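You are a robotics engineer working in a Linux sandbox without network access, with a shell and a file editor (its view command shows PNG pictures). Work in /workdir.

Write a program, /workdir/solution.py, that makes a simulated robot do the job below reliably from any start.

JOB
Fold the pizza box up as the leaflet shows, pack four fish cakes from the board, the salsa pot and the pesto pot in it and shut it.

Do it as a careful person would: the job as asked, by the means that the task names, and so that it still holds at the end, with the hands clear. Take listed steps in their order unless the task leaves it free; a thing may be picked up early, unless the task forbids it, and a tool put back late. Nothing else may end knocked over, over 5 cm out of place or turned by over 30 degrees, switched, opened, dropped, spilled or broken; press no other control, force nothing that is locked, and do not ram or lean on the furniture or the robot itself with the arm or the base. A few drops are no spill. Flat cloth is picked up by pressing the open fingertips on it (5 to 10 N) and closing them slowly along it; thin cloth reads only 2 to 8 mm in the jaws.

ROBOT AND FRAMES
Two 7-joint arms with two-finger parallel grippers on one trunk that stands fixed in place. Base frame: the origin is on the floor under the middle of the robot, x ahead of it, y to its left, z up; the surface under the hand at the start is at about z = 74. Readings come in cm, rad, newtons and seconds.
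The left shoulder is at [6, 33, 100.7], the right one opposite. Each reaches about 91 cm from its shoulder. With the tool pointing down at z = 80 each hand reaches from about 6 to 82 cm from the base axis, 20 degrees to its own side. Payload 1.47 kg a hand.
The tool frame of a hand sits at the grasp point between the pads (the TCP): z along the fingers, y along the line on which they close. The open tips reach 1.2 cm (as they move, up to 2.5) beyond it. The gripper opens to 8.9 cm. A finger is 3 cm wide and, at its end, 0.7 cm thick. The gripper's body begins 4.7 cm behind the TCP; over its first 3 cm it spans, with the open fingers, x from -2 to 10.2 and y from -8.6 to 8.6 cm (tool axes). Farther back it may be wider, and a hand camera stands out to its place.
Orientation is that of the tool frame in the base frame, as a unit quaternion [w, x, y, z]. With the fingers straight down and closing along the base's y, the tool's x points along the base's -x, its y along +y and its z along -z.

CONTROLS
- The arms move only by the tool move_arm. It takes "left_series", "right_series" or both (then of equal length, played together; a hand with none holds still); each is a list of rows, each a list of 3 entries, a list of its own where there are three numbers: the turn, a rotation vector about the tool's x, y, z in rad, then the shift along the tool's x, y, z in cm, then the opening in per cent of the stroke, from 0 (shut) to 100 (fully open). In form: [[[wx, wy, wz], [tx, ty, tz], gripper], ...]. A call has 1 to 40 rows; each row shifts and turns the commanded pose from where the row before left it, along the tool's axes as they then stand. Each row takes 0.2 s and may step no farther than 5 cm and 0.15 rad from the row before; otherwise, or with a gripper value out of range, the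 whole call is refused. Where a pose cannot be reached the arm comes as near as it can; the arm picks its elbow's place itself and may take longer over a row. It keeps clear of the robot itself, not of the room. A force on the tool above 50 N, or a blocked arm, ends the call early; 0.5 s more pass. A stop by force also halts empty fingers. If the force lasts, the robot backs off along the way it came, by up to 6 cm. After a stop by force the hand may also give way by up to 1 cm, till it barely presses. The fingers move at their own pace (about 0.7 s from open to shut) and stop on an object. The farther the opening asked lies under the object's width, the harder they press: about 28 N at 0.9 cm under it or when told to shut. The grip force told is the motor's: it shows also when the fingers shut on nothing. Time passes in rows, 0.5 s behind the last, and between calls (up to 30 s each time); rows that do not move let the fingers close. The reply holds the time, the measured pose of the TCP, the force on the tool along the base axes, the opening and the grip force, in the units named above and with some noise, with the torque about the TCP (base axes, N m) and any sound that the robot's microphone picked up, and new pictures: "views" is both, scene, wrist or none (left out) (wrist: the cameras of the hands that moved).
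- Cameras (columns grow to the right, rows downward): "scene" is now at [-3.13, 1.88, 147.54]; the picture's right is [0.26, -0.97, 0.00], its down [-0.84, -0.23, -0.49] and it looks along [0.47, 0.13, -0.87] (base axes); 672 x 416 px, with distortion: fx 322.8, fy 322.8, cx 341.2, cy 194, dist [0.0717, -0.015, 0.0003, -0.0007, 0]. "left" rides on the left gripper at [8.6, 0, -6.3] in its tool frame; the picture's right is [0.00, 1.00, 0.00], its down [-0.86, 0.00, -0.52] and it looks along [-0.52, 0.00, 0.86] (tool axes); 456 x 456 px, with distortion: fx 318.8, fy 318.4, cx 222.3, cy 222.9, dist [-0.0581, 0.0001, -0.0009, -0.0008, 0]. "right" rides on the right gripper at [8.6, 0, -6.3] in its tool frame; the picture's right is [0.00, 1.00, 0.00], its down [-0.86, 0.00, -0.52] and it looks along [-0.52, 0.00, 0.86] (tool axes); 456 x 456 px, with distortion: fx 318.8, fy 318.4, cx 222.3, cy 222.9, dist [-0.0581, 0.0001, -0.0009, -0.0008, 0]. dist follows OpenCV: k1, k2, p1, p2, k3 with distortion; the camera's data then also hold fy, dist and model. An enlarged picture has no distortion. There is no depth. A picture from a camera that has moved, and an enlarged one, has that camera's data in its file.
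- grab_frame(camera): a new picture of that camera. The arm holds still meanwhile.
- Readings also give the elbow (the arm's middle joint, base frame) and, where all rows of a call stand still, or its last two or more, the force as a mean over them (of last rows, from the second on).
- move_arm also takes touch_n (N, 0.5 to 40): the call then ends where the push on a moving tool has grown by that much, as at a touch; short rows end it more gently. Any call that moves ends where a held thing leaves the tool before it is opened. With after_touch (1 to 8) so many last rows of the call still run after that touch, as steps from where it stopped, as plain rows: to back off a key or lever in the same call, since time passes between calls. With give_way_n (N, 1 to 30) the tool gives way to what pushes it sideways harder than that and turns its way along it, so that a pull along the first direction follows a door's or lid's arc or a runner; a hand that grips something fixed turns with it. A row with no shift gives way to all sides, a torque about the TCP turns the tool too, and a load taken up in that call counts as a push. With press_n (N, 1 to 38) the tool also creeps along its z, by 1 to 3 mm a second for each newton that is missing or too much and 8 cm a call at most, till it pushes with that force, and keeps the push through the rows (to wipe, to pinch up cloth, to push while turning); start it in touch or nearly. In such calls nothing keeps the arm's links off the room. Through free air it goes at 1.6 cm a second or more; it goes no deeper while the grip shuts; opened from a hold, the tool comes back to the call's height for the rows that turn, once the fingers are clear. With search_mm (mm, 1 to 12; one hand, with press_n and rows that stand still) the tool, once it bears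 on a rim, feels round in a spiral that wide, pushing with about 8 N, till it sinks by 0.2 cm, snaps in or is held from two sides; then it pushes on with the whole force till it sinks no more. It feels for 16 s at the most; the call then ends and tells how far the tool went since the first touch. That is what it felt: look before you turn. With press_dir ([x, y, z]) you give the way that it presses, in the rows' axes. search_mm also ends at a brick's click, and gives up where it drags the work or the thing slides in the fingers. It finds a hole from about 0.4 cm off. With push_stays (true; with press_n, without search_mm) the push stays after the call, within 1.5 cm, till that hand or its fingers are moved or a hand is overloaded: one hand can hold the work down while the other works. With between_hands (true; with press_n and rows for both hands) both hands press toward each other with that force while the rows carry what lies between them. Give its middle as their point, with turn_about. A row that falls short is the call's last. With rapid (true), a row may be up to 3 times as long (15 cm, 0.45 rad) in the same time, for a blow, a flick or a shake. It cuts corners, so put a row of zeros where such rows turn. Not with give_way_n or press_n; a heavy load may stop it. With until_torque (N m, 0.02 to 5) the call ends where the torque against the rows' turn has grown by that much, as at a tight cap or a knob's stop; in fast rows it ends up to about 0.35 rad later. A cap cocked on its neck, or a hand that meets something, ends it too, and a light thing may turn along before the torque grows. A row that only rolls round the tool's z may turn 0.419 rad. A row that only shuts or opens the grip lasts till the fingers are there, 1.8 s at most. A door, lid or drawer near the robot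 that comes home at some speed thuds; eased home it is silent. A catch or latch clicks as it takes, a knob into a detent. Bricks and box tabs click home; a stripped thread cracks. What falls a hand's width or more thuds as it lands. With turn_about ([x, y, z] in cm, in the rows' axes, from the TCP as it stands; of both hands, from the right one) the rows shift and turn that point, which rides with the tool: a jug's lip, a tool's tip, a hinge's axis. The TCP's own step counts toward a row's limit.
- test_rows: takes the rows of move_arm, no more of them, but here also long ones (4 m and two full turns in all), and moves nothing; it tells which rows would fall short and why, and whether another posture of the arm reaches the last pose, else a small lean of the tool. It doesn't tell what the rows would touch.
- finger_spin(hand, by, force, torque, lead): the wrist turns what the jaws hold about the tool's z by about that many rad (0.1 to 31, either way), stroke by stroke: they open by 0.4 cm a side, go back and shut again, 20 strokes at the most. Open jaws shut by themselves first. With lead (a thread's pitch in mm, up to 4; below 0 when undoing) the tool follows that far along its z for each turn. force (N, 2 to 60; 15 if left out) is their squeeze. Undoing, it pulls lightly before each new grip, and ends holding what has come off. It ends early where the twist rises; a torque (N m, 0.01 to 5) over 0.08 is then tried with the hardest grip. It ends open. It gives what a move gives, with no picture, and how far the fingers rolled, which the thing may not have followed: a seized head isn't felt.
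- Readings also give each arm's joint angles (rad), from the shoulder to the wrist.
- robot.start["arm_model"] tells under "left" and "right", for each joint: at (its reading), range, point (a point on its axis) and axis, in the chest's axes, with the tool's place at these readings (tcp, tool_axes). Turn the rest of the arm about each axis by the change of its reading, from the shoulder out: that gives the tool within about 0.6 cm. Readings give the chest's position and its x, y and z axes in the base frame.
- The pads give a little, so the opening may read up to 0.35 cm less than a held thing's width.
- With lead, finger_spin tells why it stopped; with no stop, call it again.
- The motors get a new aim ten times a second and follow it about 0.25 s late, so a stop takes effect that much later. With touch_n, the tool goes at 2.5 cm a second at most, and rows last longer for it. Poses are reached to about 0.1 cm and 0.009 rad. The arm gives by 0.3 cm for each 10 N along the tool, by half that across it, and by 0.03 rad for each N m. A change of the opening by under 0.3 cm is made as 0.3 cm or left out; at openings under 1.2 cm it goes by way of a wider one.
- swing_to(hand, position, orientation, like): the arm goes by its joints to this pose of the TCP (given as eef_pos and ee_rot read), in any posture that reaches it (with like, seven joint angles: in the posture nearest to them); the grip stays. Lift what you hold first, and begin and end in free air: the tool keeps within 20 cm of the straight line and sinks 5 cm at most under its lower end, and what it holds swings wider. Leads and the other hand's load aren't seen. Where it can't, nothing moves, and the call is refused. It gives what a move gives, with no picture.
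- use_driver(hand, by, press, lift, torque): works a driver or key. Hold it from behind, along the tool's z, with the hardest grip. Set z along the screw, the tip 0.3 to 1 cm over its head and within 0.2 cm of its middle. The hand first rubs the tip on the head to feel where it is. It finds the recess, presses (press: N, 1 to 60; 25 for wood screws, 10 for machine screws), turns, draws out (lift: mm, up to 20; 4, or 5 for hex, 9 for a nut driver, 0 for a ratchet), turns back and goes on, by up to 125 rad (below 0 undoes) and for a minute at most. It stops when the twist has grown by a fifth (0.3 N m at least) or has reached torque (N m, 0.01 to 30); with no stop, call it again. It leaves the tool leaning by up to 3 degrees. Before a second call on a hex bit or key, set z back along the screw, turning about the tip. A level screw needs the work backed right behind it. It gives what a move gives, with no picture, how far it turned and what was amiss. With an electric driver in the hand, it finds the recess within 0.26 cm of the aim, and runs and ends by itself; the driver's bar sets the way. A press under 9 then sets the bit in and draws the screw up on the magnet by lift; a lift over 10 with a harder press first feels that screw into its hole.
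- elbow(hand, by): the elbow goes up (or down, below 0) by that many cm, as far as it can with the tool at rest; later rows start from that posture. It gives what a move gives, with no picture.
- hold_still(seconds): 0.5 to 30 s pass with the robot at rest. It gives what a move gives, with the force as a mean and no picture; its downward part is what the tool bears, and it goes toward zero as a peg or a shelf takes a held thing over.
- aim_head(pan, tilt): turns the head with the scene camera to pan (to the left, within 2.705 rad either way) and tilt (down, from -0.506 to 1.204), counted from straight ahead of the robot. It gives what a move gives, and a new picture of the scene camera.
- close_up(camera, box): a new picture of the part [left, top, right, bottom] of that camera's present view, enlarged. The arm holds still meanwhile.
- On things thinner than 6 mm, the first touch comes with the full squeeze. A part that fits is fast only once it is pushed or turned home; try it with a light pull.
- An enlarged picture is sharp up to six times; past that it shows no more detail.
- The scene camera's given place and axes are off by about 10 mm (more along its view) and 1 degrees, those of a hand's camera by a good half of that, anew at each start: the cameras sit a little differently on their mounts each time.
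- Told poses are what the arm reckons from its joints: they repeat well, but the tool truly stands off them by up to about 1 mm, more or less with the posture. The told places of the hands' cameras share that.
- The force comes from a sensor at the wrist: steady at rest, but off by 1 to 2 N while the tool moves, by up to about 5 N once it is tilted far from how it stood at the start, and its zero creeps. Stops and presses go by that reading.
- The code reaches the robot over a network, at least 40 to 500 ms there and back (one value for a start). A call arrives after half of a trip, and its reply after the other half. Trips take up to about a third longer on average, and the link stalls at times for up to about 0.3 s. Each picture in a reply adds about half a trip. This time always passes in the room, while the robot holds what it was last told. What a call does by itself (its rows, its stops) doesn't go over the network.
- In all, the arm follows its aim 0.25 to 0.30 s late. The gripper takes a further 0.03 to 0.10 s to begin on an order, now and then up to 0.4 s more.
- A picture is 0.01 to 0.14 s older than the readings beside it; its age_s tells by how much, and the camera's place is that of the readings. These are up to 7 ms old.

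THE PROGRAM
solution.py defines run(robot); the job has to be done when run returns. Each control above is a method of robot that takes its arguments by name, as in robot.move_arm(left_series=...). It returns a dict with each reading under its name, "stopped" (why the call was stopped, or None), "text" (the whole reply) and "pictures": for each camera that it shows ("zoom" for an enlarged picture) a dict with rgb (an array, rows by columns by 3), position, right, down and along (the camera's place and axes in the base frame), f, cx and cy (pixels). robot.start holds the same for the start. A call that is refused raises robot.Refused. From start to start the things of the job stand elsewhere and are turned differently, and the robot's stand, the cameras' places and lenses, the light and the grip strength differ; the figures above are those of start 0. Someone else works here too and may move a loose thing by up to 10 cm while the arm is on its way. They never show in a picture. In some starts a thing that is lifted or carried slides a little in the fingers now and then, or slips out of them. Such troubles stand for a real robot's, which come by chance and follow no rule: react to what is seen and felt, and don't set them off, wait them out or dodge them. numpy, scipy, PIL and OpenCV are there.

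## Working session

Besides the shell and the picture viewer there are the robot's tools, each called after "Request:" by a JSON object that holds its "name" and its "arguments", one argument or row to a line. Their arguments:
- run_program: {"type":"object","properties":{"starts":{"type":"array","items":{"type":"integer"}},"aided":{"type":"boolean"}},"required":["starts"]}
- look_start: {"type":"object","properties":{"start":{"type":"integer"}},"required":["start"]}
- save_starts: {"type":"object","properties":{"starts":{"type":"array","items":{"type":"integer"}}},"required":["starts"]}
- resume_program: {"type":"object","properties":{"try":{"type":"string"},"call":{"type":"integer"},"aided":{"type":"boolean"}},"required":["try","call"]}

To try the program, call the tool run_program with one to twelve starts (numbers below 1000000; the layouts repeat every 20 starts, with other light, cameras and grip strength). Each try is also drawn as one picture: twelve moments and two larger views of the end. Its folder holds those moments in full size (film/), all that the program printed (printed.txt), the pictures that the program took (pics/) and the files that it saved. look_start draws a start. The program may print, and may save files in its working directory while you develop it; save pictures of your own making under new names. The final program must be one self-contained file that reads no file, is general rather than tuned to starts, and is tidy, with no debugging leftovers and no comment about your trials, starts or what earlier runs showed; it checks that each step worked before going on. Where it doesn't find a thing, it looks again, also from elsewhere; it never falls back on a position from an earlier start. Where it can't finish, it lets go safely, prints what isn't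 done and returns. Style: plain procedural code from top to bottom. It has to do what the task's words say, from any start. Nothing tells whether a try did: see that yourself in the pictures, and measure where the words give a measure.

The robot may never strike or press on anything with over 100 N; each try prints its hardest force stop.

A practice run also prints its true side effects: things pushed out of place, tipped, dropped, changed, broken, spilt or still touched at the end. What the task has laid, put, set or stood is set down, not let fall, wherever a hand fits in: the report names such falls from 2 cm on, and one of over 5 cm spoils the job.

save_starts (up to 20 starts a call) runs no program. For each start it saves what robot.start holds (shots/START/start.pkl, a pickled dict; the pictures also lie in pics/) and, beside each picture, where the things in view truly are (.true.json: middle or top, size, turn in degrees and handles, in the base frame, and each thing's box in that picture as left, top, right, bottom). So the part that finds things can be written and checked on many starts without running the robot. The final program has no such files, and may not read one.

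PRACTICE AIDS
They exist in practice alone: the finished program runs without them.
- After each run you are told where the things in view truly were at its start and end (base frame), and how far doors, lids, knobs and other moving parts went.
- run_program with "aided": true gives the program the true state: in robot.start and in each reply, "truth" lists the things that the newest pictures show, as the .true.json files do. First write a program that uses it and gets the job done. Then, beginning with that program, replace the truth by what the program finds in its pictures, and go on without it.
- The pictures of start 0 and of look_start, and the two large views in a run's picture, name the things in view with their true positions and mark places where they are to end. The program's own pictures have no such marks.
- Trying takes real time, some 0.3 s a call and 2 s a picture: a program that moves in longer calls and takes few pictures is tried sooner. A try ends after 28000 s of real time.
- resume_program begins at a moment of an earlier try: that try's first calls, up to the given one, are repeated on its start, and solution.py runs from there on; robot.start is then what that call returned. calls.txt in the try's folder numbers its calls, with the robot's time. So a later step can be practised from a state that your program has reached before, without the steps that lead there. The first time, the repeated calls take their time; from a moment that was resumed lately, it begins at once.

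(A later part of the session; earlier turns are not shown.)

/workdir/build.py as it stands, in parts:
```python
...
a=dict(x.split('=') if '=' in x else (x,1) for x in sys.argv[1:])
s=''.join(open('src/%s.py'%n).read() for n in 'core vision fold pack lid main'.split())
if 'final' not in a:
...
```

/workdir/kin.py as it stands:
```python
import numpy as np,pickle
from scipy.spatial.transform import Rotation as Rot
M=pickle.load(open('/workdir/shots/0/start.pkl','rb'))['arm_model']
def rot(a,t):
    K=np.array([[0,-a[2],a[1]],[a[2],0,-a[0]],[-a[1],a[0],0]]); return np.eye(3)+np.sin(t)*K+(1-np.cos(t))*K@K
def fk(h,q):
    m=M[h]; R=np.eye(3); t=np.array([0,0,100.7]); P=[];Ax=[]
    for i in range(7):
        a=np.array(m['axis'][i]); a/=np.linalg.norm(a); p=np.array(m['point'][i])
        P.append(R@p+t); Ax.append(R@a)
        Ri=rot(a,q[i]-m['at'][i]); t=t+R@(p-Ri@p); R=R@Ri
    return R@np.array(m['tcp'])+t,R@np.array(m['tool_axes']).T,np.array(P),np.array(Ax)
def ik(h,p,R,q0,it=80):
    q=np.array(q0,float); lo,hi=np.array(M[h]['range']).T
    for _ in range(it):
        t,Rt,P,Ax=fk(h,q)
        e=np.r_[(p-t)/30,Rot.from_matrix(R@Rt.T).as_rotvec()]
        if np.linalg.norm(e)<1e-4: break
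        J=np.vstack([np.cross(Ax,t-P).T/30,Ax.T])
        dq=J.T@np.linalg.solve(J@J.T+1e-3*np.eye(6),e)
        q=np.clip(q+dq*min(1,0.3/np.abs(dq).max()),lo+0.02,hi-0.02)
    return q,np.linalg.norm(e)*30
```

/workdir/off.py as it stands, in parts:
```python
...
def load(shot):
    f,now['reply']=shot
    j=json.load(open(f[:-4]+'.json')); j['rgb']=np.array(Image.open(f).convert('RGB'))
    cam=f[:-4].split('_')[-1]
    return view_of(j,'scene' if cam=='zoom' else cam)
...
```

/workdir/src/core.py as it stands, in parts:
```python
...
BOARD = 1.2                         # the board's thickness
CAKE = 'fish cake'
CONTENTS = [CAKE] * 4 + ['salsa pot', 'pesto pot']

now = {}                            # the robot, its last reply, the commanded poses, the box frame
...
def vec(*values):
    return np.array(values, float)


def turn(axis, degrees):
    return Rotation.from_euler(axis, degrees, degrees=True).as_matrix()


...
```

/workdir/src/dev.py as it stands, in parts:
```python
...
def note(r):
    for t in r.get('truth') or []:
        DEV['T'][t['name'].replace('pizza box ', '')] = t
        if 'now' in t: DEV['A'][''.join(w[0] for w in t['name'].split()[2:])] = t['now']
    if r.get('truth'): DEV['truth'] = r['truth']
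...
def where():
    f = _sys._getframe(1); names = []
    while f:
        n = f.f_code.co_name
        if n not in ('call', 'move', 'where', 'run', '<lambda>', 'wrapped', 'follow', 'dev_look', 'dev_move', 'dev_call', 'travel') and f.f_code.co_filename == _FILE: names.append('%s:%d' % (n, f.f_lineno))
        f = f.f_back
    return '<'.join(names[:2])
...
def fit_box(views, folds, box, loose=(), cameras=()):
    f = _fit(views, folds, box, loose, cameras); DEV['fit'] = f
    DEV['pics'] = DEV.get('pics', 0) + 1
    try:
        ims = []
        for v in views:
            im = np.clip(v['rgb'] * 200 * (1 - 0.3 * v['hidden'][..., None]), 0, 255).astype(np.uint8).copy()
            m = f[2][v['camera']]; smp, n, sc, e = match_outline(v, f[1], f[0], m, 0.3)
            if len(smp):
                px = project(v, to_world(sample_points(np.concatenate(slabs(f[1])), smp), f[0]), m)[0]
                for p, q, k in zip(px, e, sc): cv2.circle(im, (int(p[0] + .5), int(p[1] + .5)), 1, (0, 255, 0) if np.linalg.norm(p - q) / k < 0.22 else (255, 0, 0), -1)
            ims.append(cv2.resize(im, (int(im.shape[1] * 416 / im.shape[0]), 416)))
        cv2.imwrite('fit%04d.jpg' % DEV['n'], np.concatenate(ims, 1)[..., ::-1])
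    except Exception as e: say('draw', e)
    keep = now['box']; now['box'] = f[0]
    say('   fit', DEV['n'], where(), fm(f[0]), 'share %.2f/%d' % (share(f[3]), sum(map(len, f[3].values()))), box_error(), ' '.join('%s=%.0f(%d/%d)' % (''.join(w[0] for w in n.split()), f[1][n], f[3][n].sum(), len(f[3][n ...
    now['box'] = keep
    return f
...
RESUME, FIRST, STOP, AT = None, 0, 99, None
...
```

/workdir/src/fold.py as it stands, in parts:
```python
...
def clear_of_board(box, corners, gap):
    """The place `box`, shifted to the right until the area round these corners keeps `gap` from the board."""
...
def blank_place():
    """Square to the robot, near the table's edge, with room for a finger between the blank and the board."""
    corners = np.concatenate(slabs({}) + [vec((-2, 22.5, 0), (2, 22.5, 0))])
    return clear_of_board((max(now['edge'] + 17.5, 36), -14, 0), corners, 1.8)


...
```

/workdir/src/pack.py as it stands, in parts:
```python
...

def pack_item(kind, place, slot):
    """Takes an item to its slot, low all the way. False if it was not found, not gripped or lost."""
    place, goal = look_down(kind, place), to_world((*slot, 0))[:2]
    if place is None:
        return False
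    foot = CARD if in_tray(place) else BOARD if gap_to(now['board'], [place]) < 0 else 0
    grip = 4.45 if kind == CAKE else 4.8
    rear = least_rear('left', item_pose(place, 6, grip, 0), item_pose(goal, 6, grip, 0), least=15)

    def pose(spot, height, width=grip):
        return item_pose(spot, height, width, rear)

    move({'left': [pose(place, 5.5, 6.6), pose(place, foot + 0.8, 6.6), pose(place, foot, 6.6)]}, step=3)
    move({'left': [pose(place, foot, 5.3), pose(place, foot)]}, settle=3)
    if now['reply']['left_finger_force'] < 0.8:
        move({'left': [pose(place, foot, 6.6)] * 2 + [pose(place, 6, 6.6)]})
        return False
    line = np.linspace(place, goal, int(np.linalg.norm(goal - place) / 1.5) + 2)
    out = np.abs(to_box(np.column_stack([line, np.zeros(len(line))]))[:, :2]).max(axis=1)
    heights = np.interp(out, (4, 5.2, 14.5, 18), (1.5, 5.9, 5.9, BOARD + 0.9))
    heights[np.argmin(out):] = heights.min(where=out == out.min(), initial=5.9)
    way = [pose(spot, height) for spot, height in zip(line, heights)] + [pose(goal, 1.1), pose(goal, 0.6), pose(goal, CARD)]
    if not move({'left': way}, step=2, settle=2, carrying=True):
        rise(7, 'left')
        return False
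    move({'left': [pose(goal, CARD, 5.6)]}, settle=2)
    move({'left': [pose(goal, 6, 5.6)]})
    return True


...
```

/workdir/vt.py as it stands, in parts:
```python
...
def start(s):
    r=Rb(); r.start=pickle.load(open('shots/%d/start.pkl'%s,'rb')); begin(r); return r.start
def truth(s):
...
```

View /workdir/runs/076_start15/film.png

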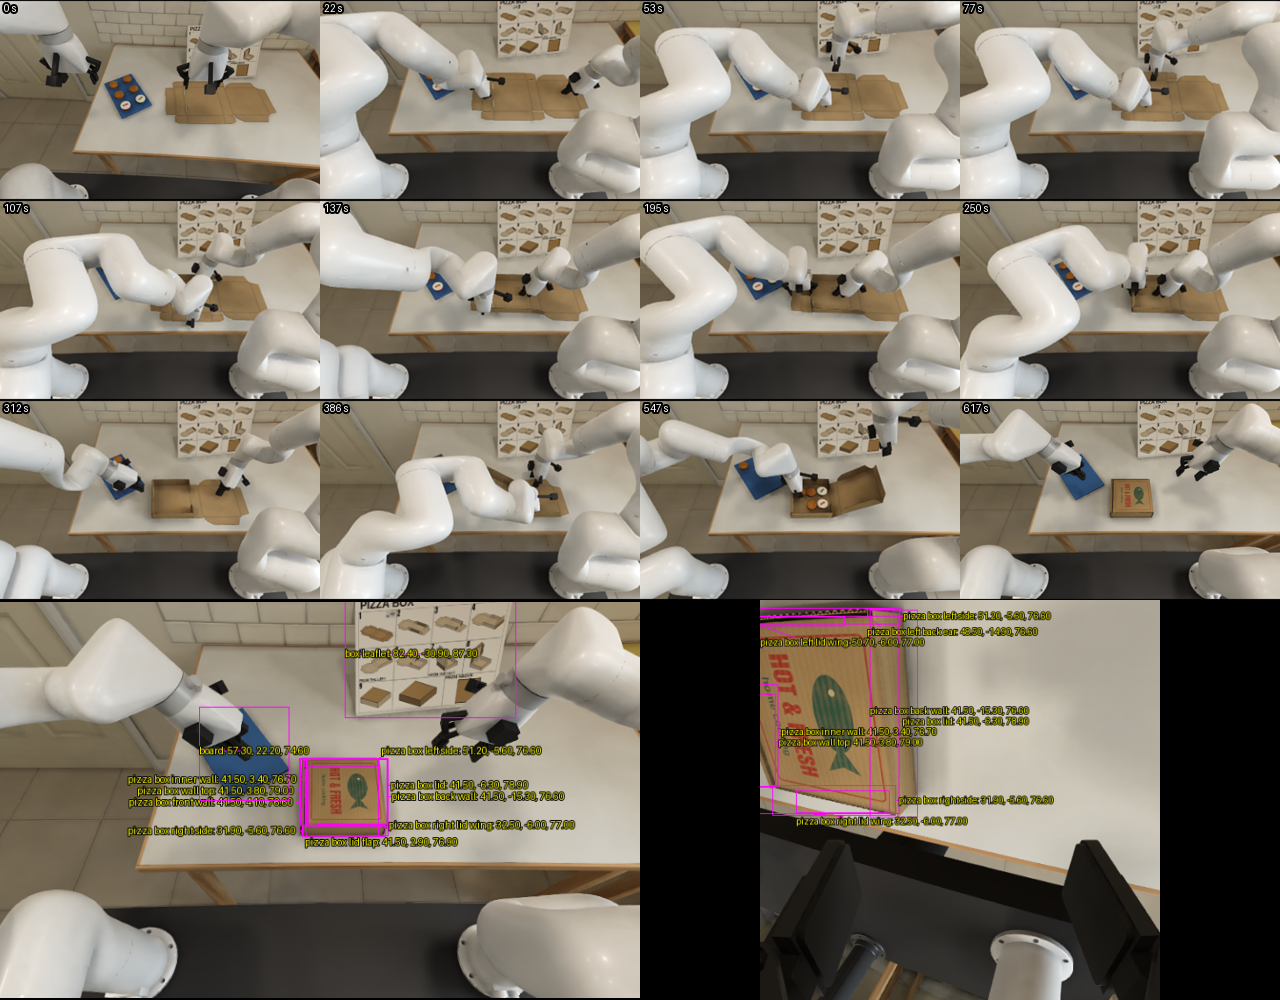

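View /workdir/runs/076_start3/film/11_344s.png

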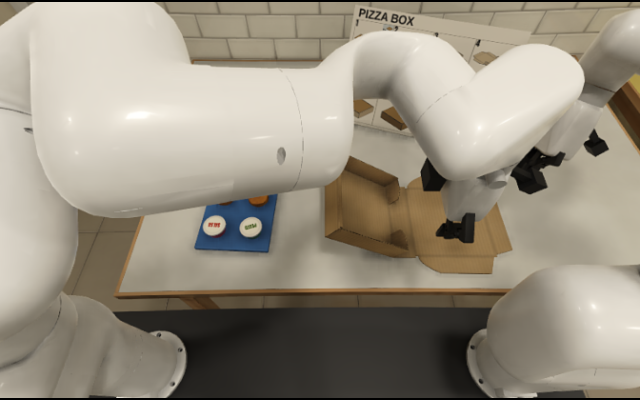

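```bash
cd /workdir && cat > armdist.py <<'E'
import re,glob,numpy as np,sys
from kin import fk,M
def segd(a,b,c,d):
    t=np.linspace(0,1,25)[:,None]; P=a+(b-a)*t; Q=c+(d-c)*t
    return np.linalg.norm(P[:,None]-Q[None],axis=2).min()
def segs(h,q):
    t,R,P,Ax=fk(h,q); S=P[1]; E=P[3]; W=P[5]; Z=R[:,2]; Q=t-24.7*Z
    return dict(base=(S-[0,0,30],S),upper=(S,E),fore=(E,W),wrist=(W,Q),flange=(Q,t-10*Z),hand=(t-10*Z,t),cam=(t-8*Z,t+R@[8.6,0,-6.3]))
def pairs(ql,qr):
    A=segs('left',ql);B=segs('right',qr)
    return {(a,b):segd(*A[a],*B[b]) for a in A for b in B}
def readings(d):
    out=[];rd={}
    for b in re.split(r'^# ',open(d+'/log.txt').read(),flags=re.M)[1:]:
        n,c=b.split()[:2]
        f=re.findall(r'^((?:left|right)_[a-z_ ]+): (\[[^\]]*\]|[-\d.]+)',b,flags=re.M)
        for k,v in f: rd[k]=eval(v)
        if f: out.append((int(n),dict(rd),re.findall(r'\(row[^)]*short by[^)]*\)',b)))
    return out
if __name__=='__main__':
  best={}
  for d in sorted(glob.glob('runs/06[5-9]*')+glob.glob('runs/07*')):
    for n,r,ev in readings(d):
        p=pairs(r['left_joint angles'],r['right_joint angles'])
        if ev: print(d,n,ev,[(k,round(v,1)) for k,v in sorted(p.items(),key=lambda kv:kv[1])[:6]])
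        else:
            for k,v in p.items():
                if v<best.get(k,(99,))[0]: best[k]=(round(v,1),d[5:],n)
  for k,v in sorted(best.items(),key=lambda kv:kv[1])[:32]: print(k,v)
E
python3 armdist.py | sed 's/np.float64//g'
```

```text
runs/065_start2 55 ['(row 4: the arm would meet the other arm; short by 3.9 cm and 0.0 rad)'] [(('hand', 'hand'), (5.5)), (('hand', 'cam'), (5.6)), (('hand', 'flange'), (5.7)), (('cam', 'flange'), (8.4)), (('cam', 'fore'), (9.0)), (('cam', 'wrist'), (9.0))]
runs/065_start4 81 ['(row 3: the arm would meet the other arm; short by 0.5 cm and 0.0 rad)'] [(('cam', 'fore'), (8.6)), (('cam', 'wrist'), (8.6)), (('cam', 'flange'), (12.7)), (('cam', 'hand'), (15.4)), (('flange', 'fore'), (15.5)), (('hand', 'fore'), (15.9))]
runs/076_start1 162 ["(row 1: the arm would meet the robot's body; short by 3.0 cm and 0.0 rad)"] [(('hand', 'hand'), (24.5)), (('cam', 'hand'), (24.6)), (('flange', 'hand'), (24.7)), (('flange', 'cam'), (25.1)), (('flange', 'flange'), (25.2)), (('hand', 'cam'), (25.3))]
runs/076_start18 193 ['(row 4: the arm would meet the other arm; short by 1.3 cm and 0.017 rad)'] [(('wrist', 'fore'), (13.1)), (('flange', 'fore'), (13.1)), (('wrist', 'upper'), (14.7)), (('flange', 'upper'), (14.7)), (('fore', 'upper'), (16.5)), (('hand', 'hand'), (18.6))]
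runs/076_start3 169 ['(row 5: the arm would meet the other arm; short by 1.1 cm and 0.017 rad)'] [(('wrist', 'fore'), (11.0)), (('flange', 'fore'), (11.0)), (('wrist', 'upper'), (12.4)), (('flange', 'upper'), (12.4)), (('fore', 'upper'), (14.6)), (('hand', 'hand'), (16.8))]
runs/076_start4 172 ['(row 23: the arm would meet the other arm; short by 0.3 cm and 0.0 rad)'] [(('wrist', 'upper'), (12.8)), (('wrist', 'fore'), (12.8)), (('flange', 'upper'), (12.8)), (('flange', 'fore'), (12.8)), (('hand', 'fore'), (15.9)), (('cam', 'fore'), (16.5))]
('hand', 'hand') ((4.5), '065_start2', 54)
('cam', 'hand') ((4.8), '065_start2', 51)
('hand', 'cam') ((5.5), '065_start2', 57)
('hand', 'flange') ((5.9), '065_start2', 56)
('cam', 'cam') ((6.0), '065_start2', 48)
('cam', 'flange') ((7.1), '065_start2', 45)
('wrist', 'fore') ((8.2), '065_start14', 60)
('flange', 'fore') ((8.2), '065_start14', 60)
('flange', 'hand') ((8.6), '065_start2', 51)
('cam', 'fore') ((8.6), '065_start4', 82)
('cam', 'wrist') ((8.6), '065_start4', 82)
('flange', 'cam') ((9.3), '065_start2', 54)
('flange', 'flange') ((9.9), '065_start2', 48)
('wrist', 'upper') ((12.3), '076_start3', 171)
('flange', 'upper') ((12.3), '076_start3', 171)
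('flange', 'wrist') ((13.6), '065_start2', 56)
('hand', 'wrist') ((13.6), '065_start2', 56)
('hand', 'fore') ((13.7), '065_start2', 56)
('fore', 'upper') ((14.5), '076_start3', 171)
('fore', 'fore') ((14.7), '067_start4', 24)
('wrist', 'wrist') ((15.2), '075_start4', 125)
('wrist', 'flange') ((16.3), '076_start4', 154)
('cam', 'upper') ((18.0), '076_start3', 172)
('wrist', 'hand') ((18.2), '076_start4', 157)
('flange', 'base') ((18.4), '076_start3', 171)
('cam', 'base') ((18.5), '076_start3', 171)
('fore', 'wrist') ((18.8), '076_start18', 168)
('fore', 'flange') ((18.8), '076_start18', 168)
('hand', 'base') ((18.8), '076_start3', 171)
('wrist', 'cam') ((19.1), '076_start4', 157)
('wrist', 'base') ((19.6), '076_start3', 171)
('hand', 'upper') ((19.6), '076_start3', 171)
```

```bash
cd /workdir && cat > lay.py <<'E'
import json,glob,numpy as np,cv2
exec(''.join(open('src/%s.py'%n).read() for n in 'core vision fold pack lid'.split()))
now['table']=74
EDGE = [19,18,29,18,35,23,19,28,22,24,19,24,25,25,29,24,29,30,19,18]
def things(s):
    A=[]
    for f in glob.glob('shots/%d/pics/*.true.json'%s):
        T=json.load(open(f)); A+=T if isinstance(T,list) else T['things']
    return A
def board(s):
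    A=things(s); it={tuple(t['centre']):t for t in A if 'cake' in t['name'] or 'pot' in t['name']}
    b=[t for t in A if t['name']=='board']
    if b: c,yaw=b[0]['centre'],b[0]['yaw']
    else: c=np.mean(list(it),0); yaw=[t for t in A if t['name']=='salsa pot'][0]['yaw']
    return (vec((8.5,13.5,0),(-8.5,13.5,0),(-8.5,-13.5,0),(8.5,-13.5,0))@turn('z',yaw).T+c)[:,:2], np.array(list(it))
if __name__=='__main__':
  corners = vec((10.5, 10.5), (-10.5, 10.5), (-14, -37), (14, -37), (-3, 15), (3, 15))
  for s in range(20):
    B,it=board(s); now['board']=B; now['edge']=EDGE[s]
    lf=[t for t in things(s) if 'leaflet' in t['name']]
    print(s,'edge',EDGE[s],'board',B.mean(0).round(),'blank',blank_place()[:2],'maxy',[(x,clear_of_board((x,8,0),corners,1)[1]) for x in (38,42,46,51) if x>=EDGE[s]+15.5], 'leaf',np.round(lf[0]['centre'][:2]) if lf else '')
E
python3 lay.py | sed 's/np.float64//g'
```

```text
0 edge 19 board [41. 28.] blank [ 36.5 -14. ] maxy [(38, (-3.5)), (42, (-3.0)), (46, (-1.5)), (51, (0.0))] leaf 
1 edge 18 board [44. 19.] blank [ 36.  -18.5] maxy [(38, (-11.0)), (42, (-13.0)), (46, (-13.5)), (51, (-12.5))] leaf 
2 edge 29 board [50. 28.] blank [ 46.5 -14. ] maxy [(46, (-3.5)), (51, (-4.0))] leaf 
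3 edge 18 board [42. 21.] blank [ 36. -14.] maxy [(38, (-4.0)), (42, (-4.0)), (46, (-4.5)), (51, (-4.5))] leaf [ 73. -26.]
4 edge 35 board [64.  6.] blank [ 52.5 -31. ] maxy [(51, (-21.0))] leaf 
5 edge 23 board [52. 28.] blank [ 40.5 -14. ] maxy [(42, (-1.5)), (46, (-3.5)), (51, (-3.5))] leaf 
6 edge 19 board [47. 20.] blank [ 36.5 -18. ] maxy [(38, (-10.5)), (42, (-10.5)), (46, (-10.5)), (51, (-9.5))] leaf 
7 edge 28 board [62. 17.] blank [ 45.5 -14. ] maxy [(46, (-5.5)), (51, (-6.5))] leaf 
8 edge 22 board [56. 20.] blank [ 39.5 -14.5] maxy [(38, (1.5)), (42, (-7.5)), (46, (-10.0)), (51, (-11.5))] leaf 
9 edge 24 board [49. 19.] blank [ 41.5 -14. ] maxy [(42, (-5.0)), (46, (-5.5)), (51, (-6.5))] leaf 
10 edge 19 board [44. 20.] blank [ 36.5 -14.5] maxy [(38, (-7.0)), (42, (-9.5)), (46, (-12.0)), (51, (-12.0))] leaf 
11 edge 24 board [46. 24.] blank [ 41.5 -15. ] maxy [(42, (-7.0)), (46, (-8.5)), (51, (-8.5))] leaf 
12 edge 25 board [61. 17.] blank [ 42.5 -15.5] maxy [(42, (-6.0)), (46, (-10.0)), (51, (-13.5))] leaf 
13 edge 25 board [55. 22.] blank [ 42.5 -14. ] maxy [(42, (2.5)), (46, (0.0)), (51, (-3.5))] leaf 
14 edge 29 board [50. 11.] blank [ 46.5 -24.5] maxy [(46, (-16.5)), (51, (-15.0))] leaf 
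15 edge 24 board [57. 22.] blank [ 41.5 -14. ] maxy [(42, (-5.5)), (46, (-7.5)), (51, (-8.5))] leaf 
16 edge 29 board [61. 27.] blank [ 46.5 -14. ] maxy [(46, (0.0)), (51, (-3.0))] leaf 
17 edge 30 board [57. 25.] blank [ 47.5 -14. ] maxy [(46, (-5.0)), (51, (-6.0))] leaf 
18 edge 19 board [52. 24.] blank [ 36.5 -14. ] maxy [(38, (-2.0)), (42, (-4.0)), (46, (-5.5)), (51, (-7.5))] leaf 
19 edge 18 board [44. 27.] blank [ 36. -14.] maxy [(38, (0.5)), (42, (1.0)), (46, (1.5)), (51, (2.5))] leaf 
```

```bash
cd /workdir && cat > swv.py <<'E'
import sys,numpy as np
from armdist import *
def swivel(h,q):
    t,R,P,Ax=fk(h,q); S,E,W=P[1],P[3],P[5]; u=(W-S)/np.linalg.norm(W-S); up=np.array([0,0,1.])-u*u[2]; up/=np.linalg.norm(up)
    side=np.cross(up,u)*(1 if h=='left' else -1); e=E-S
    return np.degrees(np.arctan2(e@side,e@up))
if __name__=='__main__':
  h=sys.argv[2]; last=None
  for n,r,ev in readings('runs/'+sys.argv[1]):
    q=np.array(r[h+'_joint angles'])
    if (last is None or np.abs(q-last).max()>float(sys.argv[3])) and n>=int(sys.argv[4]):
        print(n,np.round(r[h+'_eef_pos']).astype(int),np.round(q,1),'sw%.0f'%swivel(h,q),'!' if ev else ''); last=q
E
python3 swv.py 076_start5 left 0.5 0; echo; python3 swv.py 076_start5 right 0.5 0
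```

```text
1 [ 36  46 100] [ 0.7 -0.9 -0.8  2.4 -0.6  1.5 -1.4] sw51 
3 [45 -5 85] [ 1.5  0.5 -0.9  1.9  0.9  1.  -1.9] sw-24 
11 [41 -2 98] [ 1.9 -0.2 -1.2  2.2  0.1  0.8 -0.9] sw14 
15 [44 24 99] [ 1.3 -0.7 -1.1  2.3 -0.3  1.2 -1.2] sw43 
24 [43 -2 85] [ 2.7 -0.4 -2.   2.2 -0.2  0.6 -0.9] sw22 
33 [ 38 -12  85] [ 3.  -0.5 -2.1  2.2 -0.9  0.4 -0.1] sw24 
35 [ 38 -12  77] [ 3.  -0.8 -2.1  2.1 -1.4  0.6  0.3] sw40 
58 [ 30 -12  86] [ 3.1 -1.  -1.7  1.9 -1.1  1.3  0.2] sw59 
87 [ 34 -12  79] [ 3.  -1.5 -1.5  2.  -1.7  1.6  0.3] sw88 
108 [54 -1 85] [ 2.9 -1.5 -1.4  1.4 -1.4  1.8 -0.4] sw97 
116 [43  4 86] [ 2.6 -1.5 -1.3  2.1 -1.4  1.8  1.4] sw94 
144 [43  3 82] [ 2.1 -1.7 -1.7  2.4 -1.5  0.8  1.1] sw96 
147 [43 -6 78] [ 2.9 -1.2 -1.7  1.9 -1.3  1.3  1.5] sw69 
192 [41  9 86] [ 1.8 -1.6 -1.6  2.5 -1.3  0.9  1.1] sw93 
196 [ 41 -18  96] [ 3.1 -1.1 -1.6  1.6 -1.1  1.3  1.5] sw69 

1 [ 36 -52 100] [-0.5 -0.4 -0.   2.3 -0.   1.2  1. ] sw0 
3 [ 31 -42  85] [-0.5 -0.5 -0.1  2.9  0.4  0.8  1.2] sw2 
9 [ 43 -43  77] [-0.3  0.2 -0.1  2.4  0.5  0.7  0.8] sw-1 
11 [ 41 -42  99] [-0.3 -0.4  0.   2.3  0.   1.2  1.3] sw-1 
15 [41 -7 99] [-0.  -0.1  0.6  2.1  0.1  1.2  2.2] sw-6 
17 [ 42 -24  99] [ 0.  -0.4  0.2  2.3  0.1  1.2  0.3] sw-5 
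19 [ 41 -14  99] [ 0.3 -0.3  0.1  2.2  0.   1.2 -1. ] sw-3 
21 [ 38 -48  97] [-0.5 -0.3 -0.1  2.3  0.2  1.3  1. ] sw3 
26 [ 42 -42  77] [-0.3  0.1 -0.   2.5  0.5  0.6  0.8] sw-0 
33 [ 55 -16  85] [ 0.2  0.3  0.2  2.  -0.1  0.8  2. ] sw3 
95 [ 42 -20  85] [-0.1 -0.1  0.3  2.6  0.6  0.7  1.4] sw-3 
167 [ 52 -19  84] [ 0.   0.3  0.3  2.  -0.   1.   1.9] sw5 
175 [ 30 -19  84] [ 0.3 -0.6  0.4  3.   0.2  0.6  2. ] sw-13 
177 [ 36 -19  77] [-0.2 -0.1  0.6  2.9 -0.2  0.2  2.2] sw-2 
178 [ 29 -19  83] [ 0.1 -0.3  0.4  2.8  0.3  0.9  1.8] sw-6 
183 [ 44 -31  85] [-0.2  0.2  0.1  2.1  0.3  1.3  1.4] sw1 
```

```bash
cd /workdir && sed -n 1,6p runs/076_start5/calls.txt | cut -c1-300; grep -A22 "^# 196 " runs/076_start5/log.txt | cut -c1-200; grep -h -o "joints allow.*\|another posture.*" runs/*/log.txt | sort | uniq -c | sort -rn | head -5
```

```text
1 7.4 s move_arm
2 8.5 s aim_head
3 12.8 s move_arm
4 12.9 s close_up
5 15.2 s move_arm
6 16.4 s move_arm
# 196 move_arm {} {'left_series': 29}
time: 349.5
left_eef_pos: [40.73, -17.96, 96.13]
left_ee_rot: [0.135, 0.991, -0.005, -0.001]
left_contact_force: [-0.5, 0.3, 2.3]
left_ft_torque: [-0.01, 0.1, -0.03]
left_grip_width: 0.0
left_finger_force: 22.6
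left_joint angles: [3.061, -1.087, -1.557, 1.606, -1.068, 1.297, 1.515]
left_elbow: [32.2, 29.93, 114.4]
left hand out of reach, approached as far as the arm can: row 27 (row 27: joint 1 at its end (1 is at the shoulder); short by 0.6 cm and 0.0 rad)
right_eef_pos: [44.29, -31.08, 76.85]
right_ee_rot: [-0.04, -0.656, 0.709, 0.255]
right_contact_force: [2.1, 0.8, 27.3]
right_ft_torque: [-0.09, 0.03, -0.08]
right_grip_width: 0.0
right_finger_force: 20.7
right_joint angles: [-0.162, 0.393, 0.068, 2.155, 0.286, 1.059, 1.356]
right_elbow: [21.9, -35.21, 125.78]
left joints allow a turn about the tool's z of: [4.538, -1.571]
chest position: [-0.04, 0.03, 100.69]
chest axes: [[1.0, 0.0, 0.0004], [0.0, 1.0, -0.0003], [-0.0004, 0.0003, 1.0]]
head pan, tilt: [0.002, 1.0]
    128 joints allow a turn about the tool's z of: [4.538, -2.967]
    109 joints allow a turn about the tool's z of: [1.047, -5.76]
     92 joints allow a turn about the tool's z of: [4.189, -2.443]
     87 joints allow a turn about the tool's z of: [3.316, -4.189]
     80 joints allow a turn about the tool's z of: [2.793, -3.84]
```

```bash
cd /workdir && cat > ikfit.py <<'E'
import numpy as np,glob,pickle
from armdist import *; from swv import swivel
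from kin import ik
from scipy.spatial.transform import Rotation as Rot, Slerp
rows=[]
for d in sorted(glob.glob('runs/076*')):
    R=readings(d); 
    nrows={int(b.split()[0]):max([int(x) for x in re.findall(r"series': (\d+)",b.split('\n')[0])] or [0]) for b in re.split(r'^# ',open(d+'/log.txt').read(),flags=re.M)[1:]}
    for (n0,a,_),(n1,b,ev) in zip(R,R[1:]):
        for h in ('left','right'):
            q0,q1=np.array(a[h+'_joint angles']),np.array(b[h+'_joint angles'])
            if np.abs(q1-q0).max()<0.15 or abs(q1[6]-q0[6])>2.5: continue
            p0,R0,_,_=fk(h,q0); p1,R1,_,_=fk(h,q1); S=Slerp([0,1],Rot.from_matrix([R0,R1])); q=q0
            for t in np.linspace(0,1,21)[1:]: q,e=ik(h,p0+(p1-p0)*t,S(t).as_matrix(),q,10)
            rows.append((d[5:],n1,h,nrows[n1],swivel(h,q0),swivel(h,q),swivel(h,q1),q0,q,q1))
pickle.dump(rows,open('/tmp/rows.pkl','wb'))
for h in ('left','right'):
    r=[x for x in rows if x[2]==h]; e=np.array([x[6]-x[5] for x in r]); c=np.array([x[6]-x[4] for x in r]); print(h,len(r),'rms pinv',e.std().round(1),'mean',e.mean().round(1),'rms const',c.std().round(1))
for x in [x for x in rows if x[0]=='076_start5' and x[2]=='left'][:60]: print(x[1],x[3],'%.0f pinv %.0f true %.0f'%x[4:7],np.round(x[9],1))
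E
python3 ikfit.py
```

```text
left 279 rms pinv 7.2 mean -0.6 rms const 14.1
right 218 rms pinv 21.0 mean 0.4 rms const 8.5
3 13 51 pinv -25 true -24 [ 1.5  0.5 -0.9  1.9  0.9  1.  -1.9]
5 8 -24 pinv -26 true -26 [ 1.4  0.7 -0.8  1.9  1.1  0.9 -2. ]
9 14 -26 pinv -22 true -22 [ 1.6  0.5 -0.8  2.2  1.2  0.6 -1.7]
10 2 -22 pinv -17 true -18 [ 1.8  0.4 -1.   2.2  0.9  0.7 -1.5]
11 6 -18 pinv 14 true 14 [ 1.9 -0.2 -1.2  2.2  0.1  0.8 -0.9]
15 10 14 pinv 43 true 43 [ 1.3 -0.7 -1.1  2.3 -0.3  1.2 -1.2]
24 7 43 pinv 21 true 22 [ 2.7 -0.4 -2.   2.2 -0.2  0.6 -0.9]
26 8 22 pinv 24 true 25 [ 2.9 -0.6 -2.3  2.2 -0.5  0.4 -0.7]
30 6 25 pinv 23 true 26 [ 3.  -0.6 -2.3  2.2 -0.6  0.3 -0.5]
31 2 26 pinv 27 true 27 [ 2.7 -0.5 -2.   2.2 -0.4  0.5 -0.6]
33 7 27 pinv 23 true 24 [ 3.  -0.5 -2.1  2.2 -0.9  0.4 -0.1]
35 8 24 pinv 39 true 40 [ 3.  -0.8 -2.1  2.1 -1.4  0.6  0.3]
57 2 47 pinv 47 true 47 [ 2.8 -0.9 -1.8  2.2 -1.3  0.7  0.2]
58 3 47 pinv 52 true 59 [ 3.1 -1.  -1.7  1.9 -1.1  1.3  0.2]
65 7 57 pinv 75 true 78 [ 3.1 -1.4 -1.7  2.  -1.5  1.4  0.3]
87 12 78 pinv 79 true 88 [ 3.  -1.5 -1.5  2.  -1.7  1.6  0.3]
93 6 89 pinv 87 true 91 [ 3.1 -1.5 -1.4  2.  -1.5  1.7  0.3]
95 3 91 pinv 95 true 95 [ 2.7 -1.6 -1.3  2.3 -1.4  1.8  0.3]
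101 2 95 pinv 91 true 91 [ 2.7 -1.5 -1.3  2.4 -1.5  1.7  0.2]
102 5 91 pinv 91 true 91 [ 2.6 -1.6 -1.5  2.3 -1.7  1.6  0.2]
104 5 91 pinv 94 true 95 [ 2.7 -1.6 -1.4  2.3 -1.4  1.7  0.2]
105 9 95 pinv 94 true 94 [ 2.9 -1.6 -1.5  2.1 -1.6  1.7  0.2]
108 5 94 pinv 97 true 97 [ 2.9 -1.5 -1.4  1.4 -1.4  1.8 -0.4]
110 8 97 pinv 98 true 97 [ 2.8 -1.6 -1.5  1.7 -1.5  1.7 -0.3]
116 11 94 pinv 93 true 94 [ 2.6 -1.5 -1.3  2.1 -1.4  1.8  1.4]
123 7 96 pinv 96 true 95 [ 2.5 -1.7 -1.6  2.1 -1.6  1.6  1.4]
140 19 92 pinv 90 true 90 [ 2.8 -1.5 -1.5  1.9 -1.5  1.6  1.5]
141 14 90 pinv 83 true 84 [ 2.9 -1.4 -1.6  1.8 -1.5  1.8  1.5]
143 12 84 pinv 93 true 92 [ 2.6 -1.5 -1.4  2.1 -1.4  1.6  1.5]
144 7 92 pinv 113 true 96 [ 2.1 -1.7 -1.7  2.4 -1.5  0.8  1.1]
145 16 96 pinv 99 true 93 [ 2.3 -1.7 -1.8  2.3 -1.5  0.6  1.2]
147 10 87 pinv 69 true 69 [ 2.9 -1.2 -1.7  1.9 -1.3  1.3  1.5]
165 8 68 pinv 68 true 69 [ 2.5 -1.2 -1.7  2.2 -1.3  1.3  1.5]
190 2 68 pinv 68 true 69 [ 2.5 -1.1 -1.5  2.1 -1.2  1.4  1.5]
192 6 69 pinv 94 true 93 [ 1.8 -1.6 -1.6  2.5 -1.3  0.9  1.1]
193 3 93 pinv 93 true 93 [ 1.9 -1.7 -1.8  2.5 -1.5  0.8  1.2]
196 29 93 pinv 77 true 69 [ 3.1 -1.1 -1.6  1.6 -1.1  1.3  1.5]
```

```bash
cd /workdir && nproc && cat > fake.py <<'E'
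"""kinematic dry run of the whole choreography: python3 fake.py [starts] [v]"""
import sys,re,pickle,numpy as np
from multiprocessing import Pool
from scipy.spatial.transform import Rotation as Rot
import cv2
import lay
from kin import M
AX={h:np.array([np.array(a)/np.linalg.norm(a) for a in M[h]['axis']]) for h in ('left','right')}
PT={h:np.array(M[h]['point']) for h in AX}; AT={h:np.array(M[h]['at']) for h in AX}; LIM={h:np.array(M[h]['range']).T for h in AX}
def fk(h,q):
    Rs=Rot.from_rotvec(AX[h]*(q-AT[h])[:,None]).as_matrix(); R=np.eye(3); t=np.array([0,0,100.7]); P=np.empty((7,3));A=np.empty((7,3))
    for i in range(7):
        p=PT[h][i]; P[i]=R@p+t; A[i]=R@AX[h][i]; R=R@Rs[i]; t=P[i]-R@p
    return R@M[h]['tcp']+t,R@np.array(M[h]['tool_axes']).T,P,A
def ik(h,p,R,q,it=8):
    lo,hi=LIM[h]; q=np.array(q,float)
    for _ in range(it):
        t,Rt,P,A=fk(h,q); e=np.r_[(p-t)/30,cv2.Rodrigues(R@Rt.T)[0].ravel()]
        if np.linalg.norm(e)<3e-4: break
        J=np.vstack([np.cross(A,t-P).T/30,A.T])
        for k in range(2):
            dq=J.T@np.linalg.solve(J@J.T+3e-4*np.eye(6),e); out=(q+dq>hi)|(q+dq<lo)
            if not out.any(): break
            J[:,out]=0
        q=np.clip(q+dq*min(1,0.3/np.abs(dq).max()),lo,hi)
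    return q,np.linalg.norm(e)*30
T=np.linspace(0,1,12)[:,None]
def parts(h,q):
    t,R,P,_=fk(h,q); S,E,W=P[1],P[3],P[5]; Z=R[:,2]; Q=t-24.7*Z; L=lambda a,b:a+(b-a)*T
    u=(W-S)/np.linalg.norm(W-S); up=np.array([0,0,1.])-u*u[2]; up/=np.linalg.norm(up); side=np.cross(up,u)*(1 if h=='left' else -1)
    return dict(upper=np.r_[L(S-[0,0,25],S),L(S,E)],fore=L(E,W),wrist=np.r_[L(W,Q),L(Q,t-12*Z)],cam=L(t-8*Z,t+R@[8.6,0,-6.3])),np.degrees(np.arctan2((E-S)@side,(E-S)@up)),Q
def dist(a,b): return np.sqrt(((a[:,None]-b[None])**2).sum(2).min())
NEED={('wrist','upper'):14.7,('wrist','fore'):13,('fore','fore'):14,('fore','upper'):14.5,('wrist','wrist'):13,('cam','fore'):8.6,('cam','wrist'):8,('cam','upper'):10}
class Big:
    def __matmul__(s,o): return 100
def dry(s,verbose=False,extra=''):
    G={}; exec(''.join(open('src/%s.py'%n).read() for n in 'core vision fold pack lid main'.split()),G); exec(extra,G); now=G['now']
    st=pickle.load(open('shots/%d/start.pkl'%s,'rb')); q={h:np.array(st[h+'_joint angles']) for h in AX}
    cmd={h:fk(h,q[h])[:2] for h in AX}; w=dict(left=8.89,right=8.89); worst={}; cur=['']; trace=[]
    def where():
        f=sys._getframe(2); n=[]
        while f:
            if f.f_globals is G and f.f_code.co_name not in('call','move','travel','follow','<lambda>'): n.append('%s:%d'%(f.f_code.co_name,f.f_lineno))
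            f=f.f_back
        return '<'.join(n[:1]+n[1:][-1:])
    def note(k,v,info=''):
        if v<worst.get((cur[0],k),(99,))[0]: worst[cur[0],k]=(v,where(),info)
    def check():
        A={h:parts(h,q[h]) for h in AX}
        for (a,b),need in NEED.items():
            note('gap',dist(A['left'][0][a],A['right'][0][b])-need,'L%s-R%s'%(a,b)); note('gap',dist(A['right'][0][a],A['left'][0][b])-need,'R%s-L%s'%(a,b))
        for h in AX:
            m=np.minimum(q[h]-LIM[h][0],LIM[h][1]-q[h]); note('joint',m.min()*10,'%s J%d=%.2f'%(h,m.argmin()+1,q[h][m.argmin()]))
            note('stretch',(q[h][3]-0.75)*10,h); note('swivel',(80-abs(A[h][1]))/5,'%s %.0f'%(h,A[h][1]))
    def reply():
        r=dict(stopped=None,text='heard: click, click',left_finger_force=5,time=0)
        for h in AX:
            t,R,P,_=fk(h,q[h]); x=Rot.from_matrix(R).as_quat()
            r.update({h+'_eef_pos':t,h+'_ee_rot':x[[3,0,1,2]],h+'_joint angles':q[h].copy(),h+'_grip_width':max(w[h],1),h+'_elbow':P[3]})
        trace.append((where(),{h:(q[h].copy(),parts(h,q[h])[1],r[h+'_eef_pos']) for h in AX}))
        return r
    class Robot:
        Refused=ValueError; start=reply()
        def move_arm(self,**k):
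            for i in range(max(len(k.get(h+'_series',())) for h in AX)):
                for h in AX:
                    if h+'_series' not in k: continue
                    r,t,g=k[h+'_series'][i]; p,R=cmd[h]; w[h]=g*.0889
                    for f in ((.5,1) if np.linalg.norm(t)>2 or np.linalg.norm(r)>.07 else (1,)):
                        cmd[h]=p+R@t*f,R@Rot.from_rotvec(np.array(r)*f).as_matrix(); q[h],e=ik(h,*cmd[h],q[h])
                    if e>0.1: note('short',-e,h)
                check()
            return reply()
        def hold_still(self,**k): return reply()
        def swing_to(self,hand,position,orientation,like):
            cmd[hand]=np.array(position),Rot.from_quat(np.array(orientation)[[1,2,3,0]]).as_matrix()
            q[hand],e=ik(hand,*cmd[hand],like,60)
            if e>.1: note('short',-e,'swing '+hand)
            check(); return reply()
    B,it=lay.board(s); box=[t for t in lay.things(s) if t['name']=='pizza box'][0]
    def survey():
        G['travel']({h:(G['vec'](36,49*G['OWN'][h]-3,100),G['tool'](-90),8.89) for h in AX})
        now.update(board=B,edge=lay.EDGE[s],box=np.array([*box['centre'][:2],G['wrap'](box['yaw']-180)]))
    items=[['fish cake',p[:2],1] for p in it]
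    def all_items():
        G['travel']({'left':G['at']((0,42,22),G['facing']('left',0,18),6.6)}); return [tuple(i) for i in items]
    pi=G['pack_item']
    def pack_item(kind,place,slot):
        pi(kind,place,slot); [i for i in items if i[1] is place][0][1]=G['to_world']((*slot,0))[:2]; return True
    G['CONTENTS']=['fish cake']*len(items)
    one={n:np.ones(50) for n in G['PANELS']}
    G.update(survey=G.get('fake_survey',survey),look=lambda *a,**k:(dict(now['folds']),one),snap=lambda c:None,enlarged=lambda *a:None,look_round=lambda v:True,bear=lambda *a,**k:True,force=lambda h:Big(),
             fit_box=lambda v,f,b,loose=(),cameras=():(b,f,now['mounts'],one),all_items=all_items,pack_item=pack_item,find_items=lambda v,p,r:[('fish cake',p,1)])
    G['begin'](Robot()); out=[]
    for i,(_,step) in enumerate(G['STEPS']):
        cur[0]=i; step()
        if i==5: place=now['box'].copy()
    out.append('start %d tray %s'%(s,np.round(place,1)))
    for (i,k),(v,wh,info) in sorted(worst.items()):
        if v<{'gap':1.5,'joint':1.5,'stretch':0.5,'swivel':0,'short':0}[k]: out.append('   %d %s %.1f %s %s'%(i,k,v,info,wh))
    if verbose:
        last={h:0 for h in AX}
        for wh,d in trace:
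            if np.abs(d[verbose][0]-last[verbose]).max()>.5: last[verbose]=d[verbose][0]; out.append('%-48s %s %s sw%.0f'%(wh,np.round(d[verbose][2]).astype(int),np.round(d[verbose][0],1),d[verbose][1]))
    return '\n'.join(out)
if __name__=='__main__':
    S=range(20) if sys.argv[1]=='all' else [int(x) for x in sys.argv[1].split(',')]
    v=sys.argv[2] if len(sys.argv)>2 else False
    with Pool() as p: print('\n'.join(p.starmap(dry,[(s,v) for s in S])))
E
time OMP_NUM_THREADS=1 python3 fake.py 1,3,4,5,15,18
```

```text
2Traceback (most recent call last):
  File "/workdir/fake.py", line 109, in <module>
    with Pool() as p: print('\n'.join(p.starmap(dry,[(s,v) for s in S])))
                                      ~~~~~~~~~^^^^^^^^^^^^^^^^^^^^^^^^
    return self._map_async(func, iterable, starmapstar, chunksize).get()
           ~~~~~~~~~~~~~~~~~~~~~~~~~~~~~~~~~~~~~~~~~~~~~~~~~~~~~~~~~~~^^
    raise self._value
multiprocessing.pool.MaybeEncodingError: Error sending result: '<multiprocessing.pool.ExceptionWithTraceback object at 0x7f0a73486e40>'. Reason: 'PicklingError("Can't pickle <class 'Trouble'>: attribute lookup Trouble on builtins failed")'

real	0m5.780s
user	0m10.270s
sys	0m0.113s
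```

```bash
cd /workdir && OMP_NUM_THREADS=1 python3 -c "
import fake; print(fake.dry(5))" 2>&1 | tail -5
```

```text
   7 gap -2.5 Lwrist-Rfore fold_panel:760<fold_wings_and_flap:1031
   7 joint 0.9 left J1=2.97 set_tray_down:1019<fold_wings_and_flap:1038
   8 joint 0.0 left J1=3.05 pack_item:951<pack:970
   8 swivel -0.4 left 82 pack:962
   9 swivel -0.2 left 81 shut_lid:1067
```

```bash
cd /workdir && sed -i "s/        cur\[0\]=i; step()/        cur[0]=i\n        try: step()\n        except G['Trouble'] as e: out.append('   TROUBLE %d %s'%(i,e))/" fake.py && time OMP_NUM_THREADS=1 python3 fake.py 1,3,4,5,15,18
```

```text
start 1 tray [ 37.  -10.5   0. ]
   1 gap 0.9 Lwrist-Rfore press_down:646<fold_sides:797
   5 joint 0.0 right J4=3.16 fold_ear:775<fold_back_ears:891
   7 gap -1.2 Lwrist-Rupper fold_panel:742<fold_wings_and_flap:1031
   8 joint 0.0 left J1=3.05 pack_item:951<pack:970
   8 swivel -2.9 left 95 pack:962
   9 swivel -2.7 left 94 shut_lid:1067
   TROUBLE 7 the card could not be held down
start 3 tray [37. -6.  0.]
   5 joint 0.8 right J4=3.08 fold_ear:776<fold_back_ears:891
   6 joint 0.0 left J1=3.05 fold_back_wall:1001
   6 short -0.1 left fold_back_wall:1001
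   7 joint 0.1 left J1=3.04 fold_panel:722<fold_wings_and_flap:1031
   7 short -83.7 left fold_panel:757<fold_wings_and_flap:1031
   7 swivel -5.6 left 108 fold_panel:736<fold_wings_and_flap:1031
   8 joint 0.0 left J2=-2.02 look_down:909<pack:970
   8 short -2.1 left pack:962
   8 swivel -10.1 left 131 pack:962
   9 joint 0.0 left J2=-2.02 shut_lid:1070
   9 swivel -10.0 left 130 shut_lid:1067
start 4 tray [ 51. -21.   0.]
   1 gap -8.7 Lwrist-Rfore press_down:646<fold_sides:797
   2 gap 0.0 Lwrist-Rfore press_down:642<fold_front_ears:804
   4 gap 0.6 Lwrist-Rfore crease_wall_top:830<roll_inner_wall:845
   5 gap 0.2 Lwrist-Rfore fold_ear:786<fold_back_ears:890
   7 stretch -2.1 left fold_panel:755<fold_wings_and_flap:1031
   9 stretch -0.6 right shut_lid:1067
start 5 tray [39. -6.  0.]
   5 joint 0.8 right J4=3.08 fold_ear:776<fold_back_ears:891
   7 gap -2.5 Lwrist-Rfore fold_panel:760<fold_wings_and_flap:1031
   7 joint 0.9 left J1=2.97 set_tray_down:1019<fold_wings_and_flap:1038
   8 joint 0.0 left J1=3.05 pack_item:951<pack:970
   8 swivel -0.4 left 82 pack:962
   9 swivel -0.2 left 81 shut_lid:1067
start 15 tray [40. -6.  0.]
   5 joint 1.1 right J4=3.05 fold_ear:776<fold_back_ears:891
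   7 gap -2.3 Lwrist-Rfore fold_panel:760<fold_wings_and_flap:1031
   8 joint 0.0 left J1=3.05 pack_item:951<pack:970
start 18 tray [37. -6.  0.]
   5 joint 0.6 right J4=3.10 fold_ear:776<fold_back_ears:891
   7 gap -1.2 Lwrist-Rupper fold_panel:722<fold_wings_and_flap:1031
   8 joint 0.0 left J1=3.05 pack_item:951<pack:970
   8 swivel -1.1 left 85 pack:962
   9 swivel -0.9 left 84 shut_lid:1067
real	0m5.862s
user	0m11.103s
sys	0m0.108s
```

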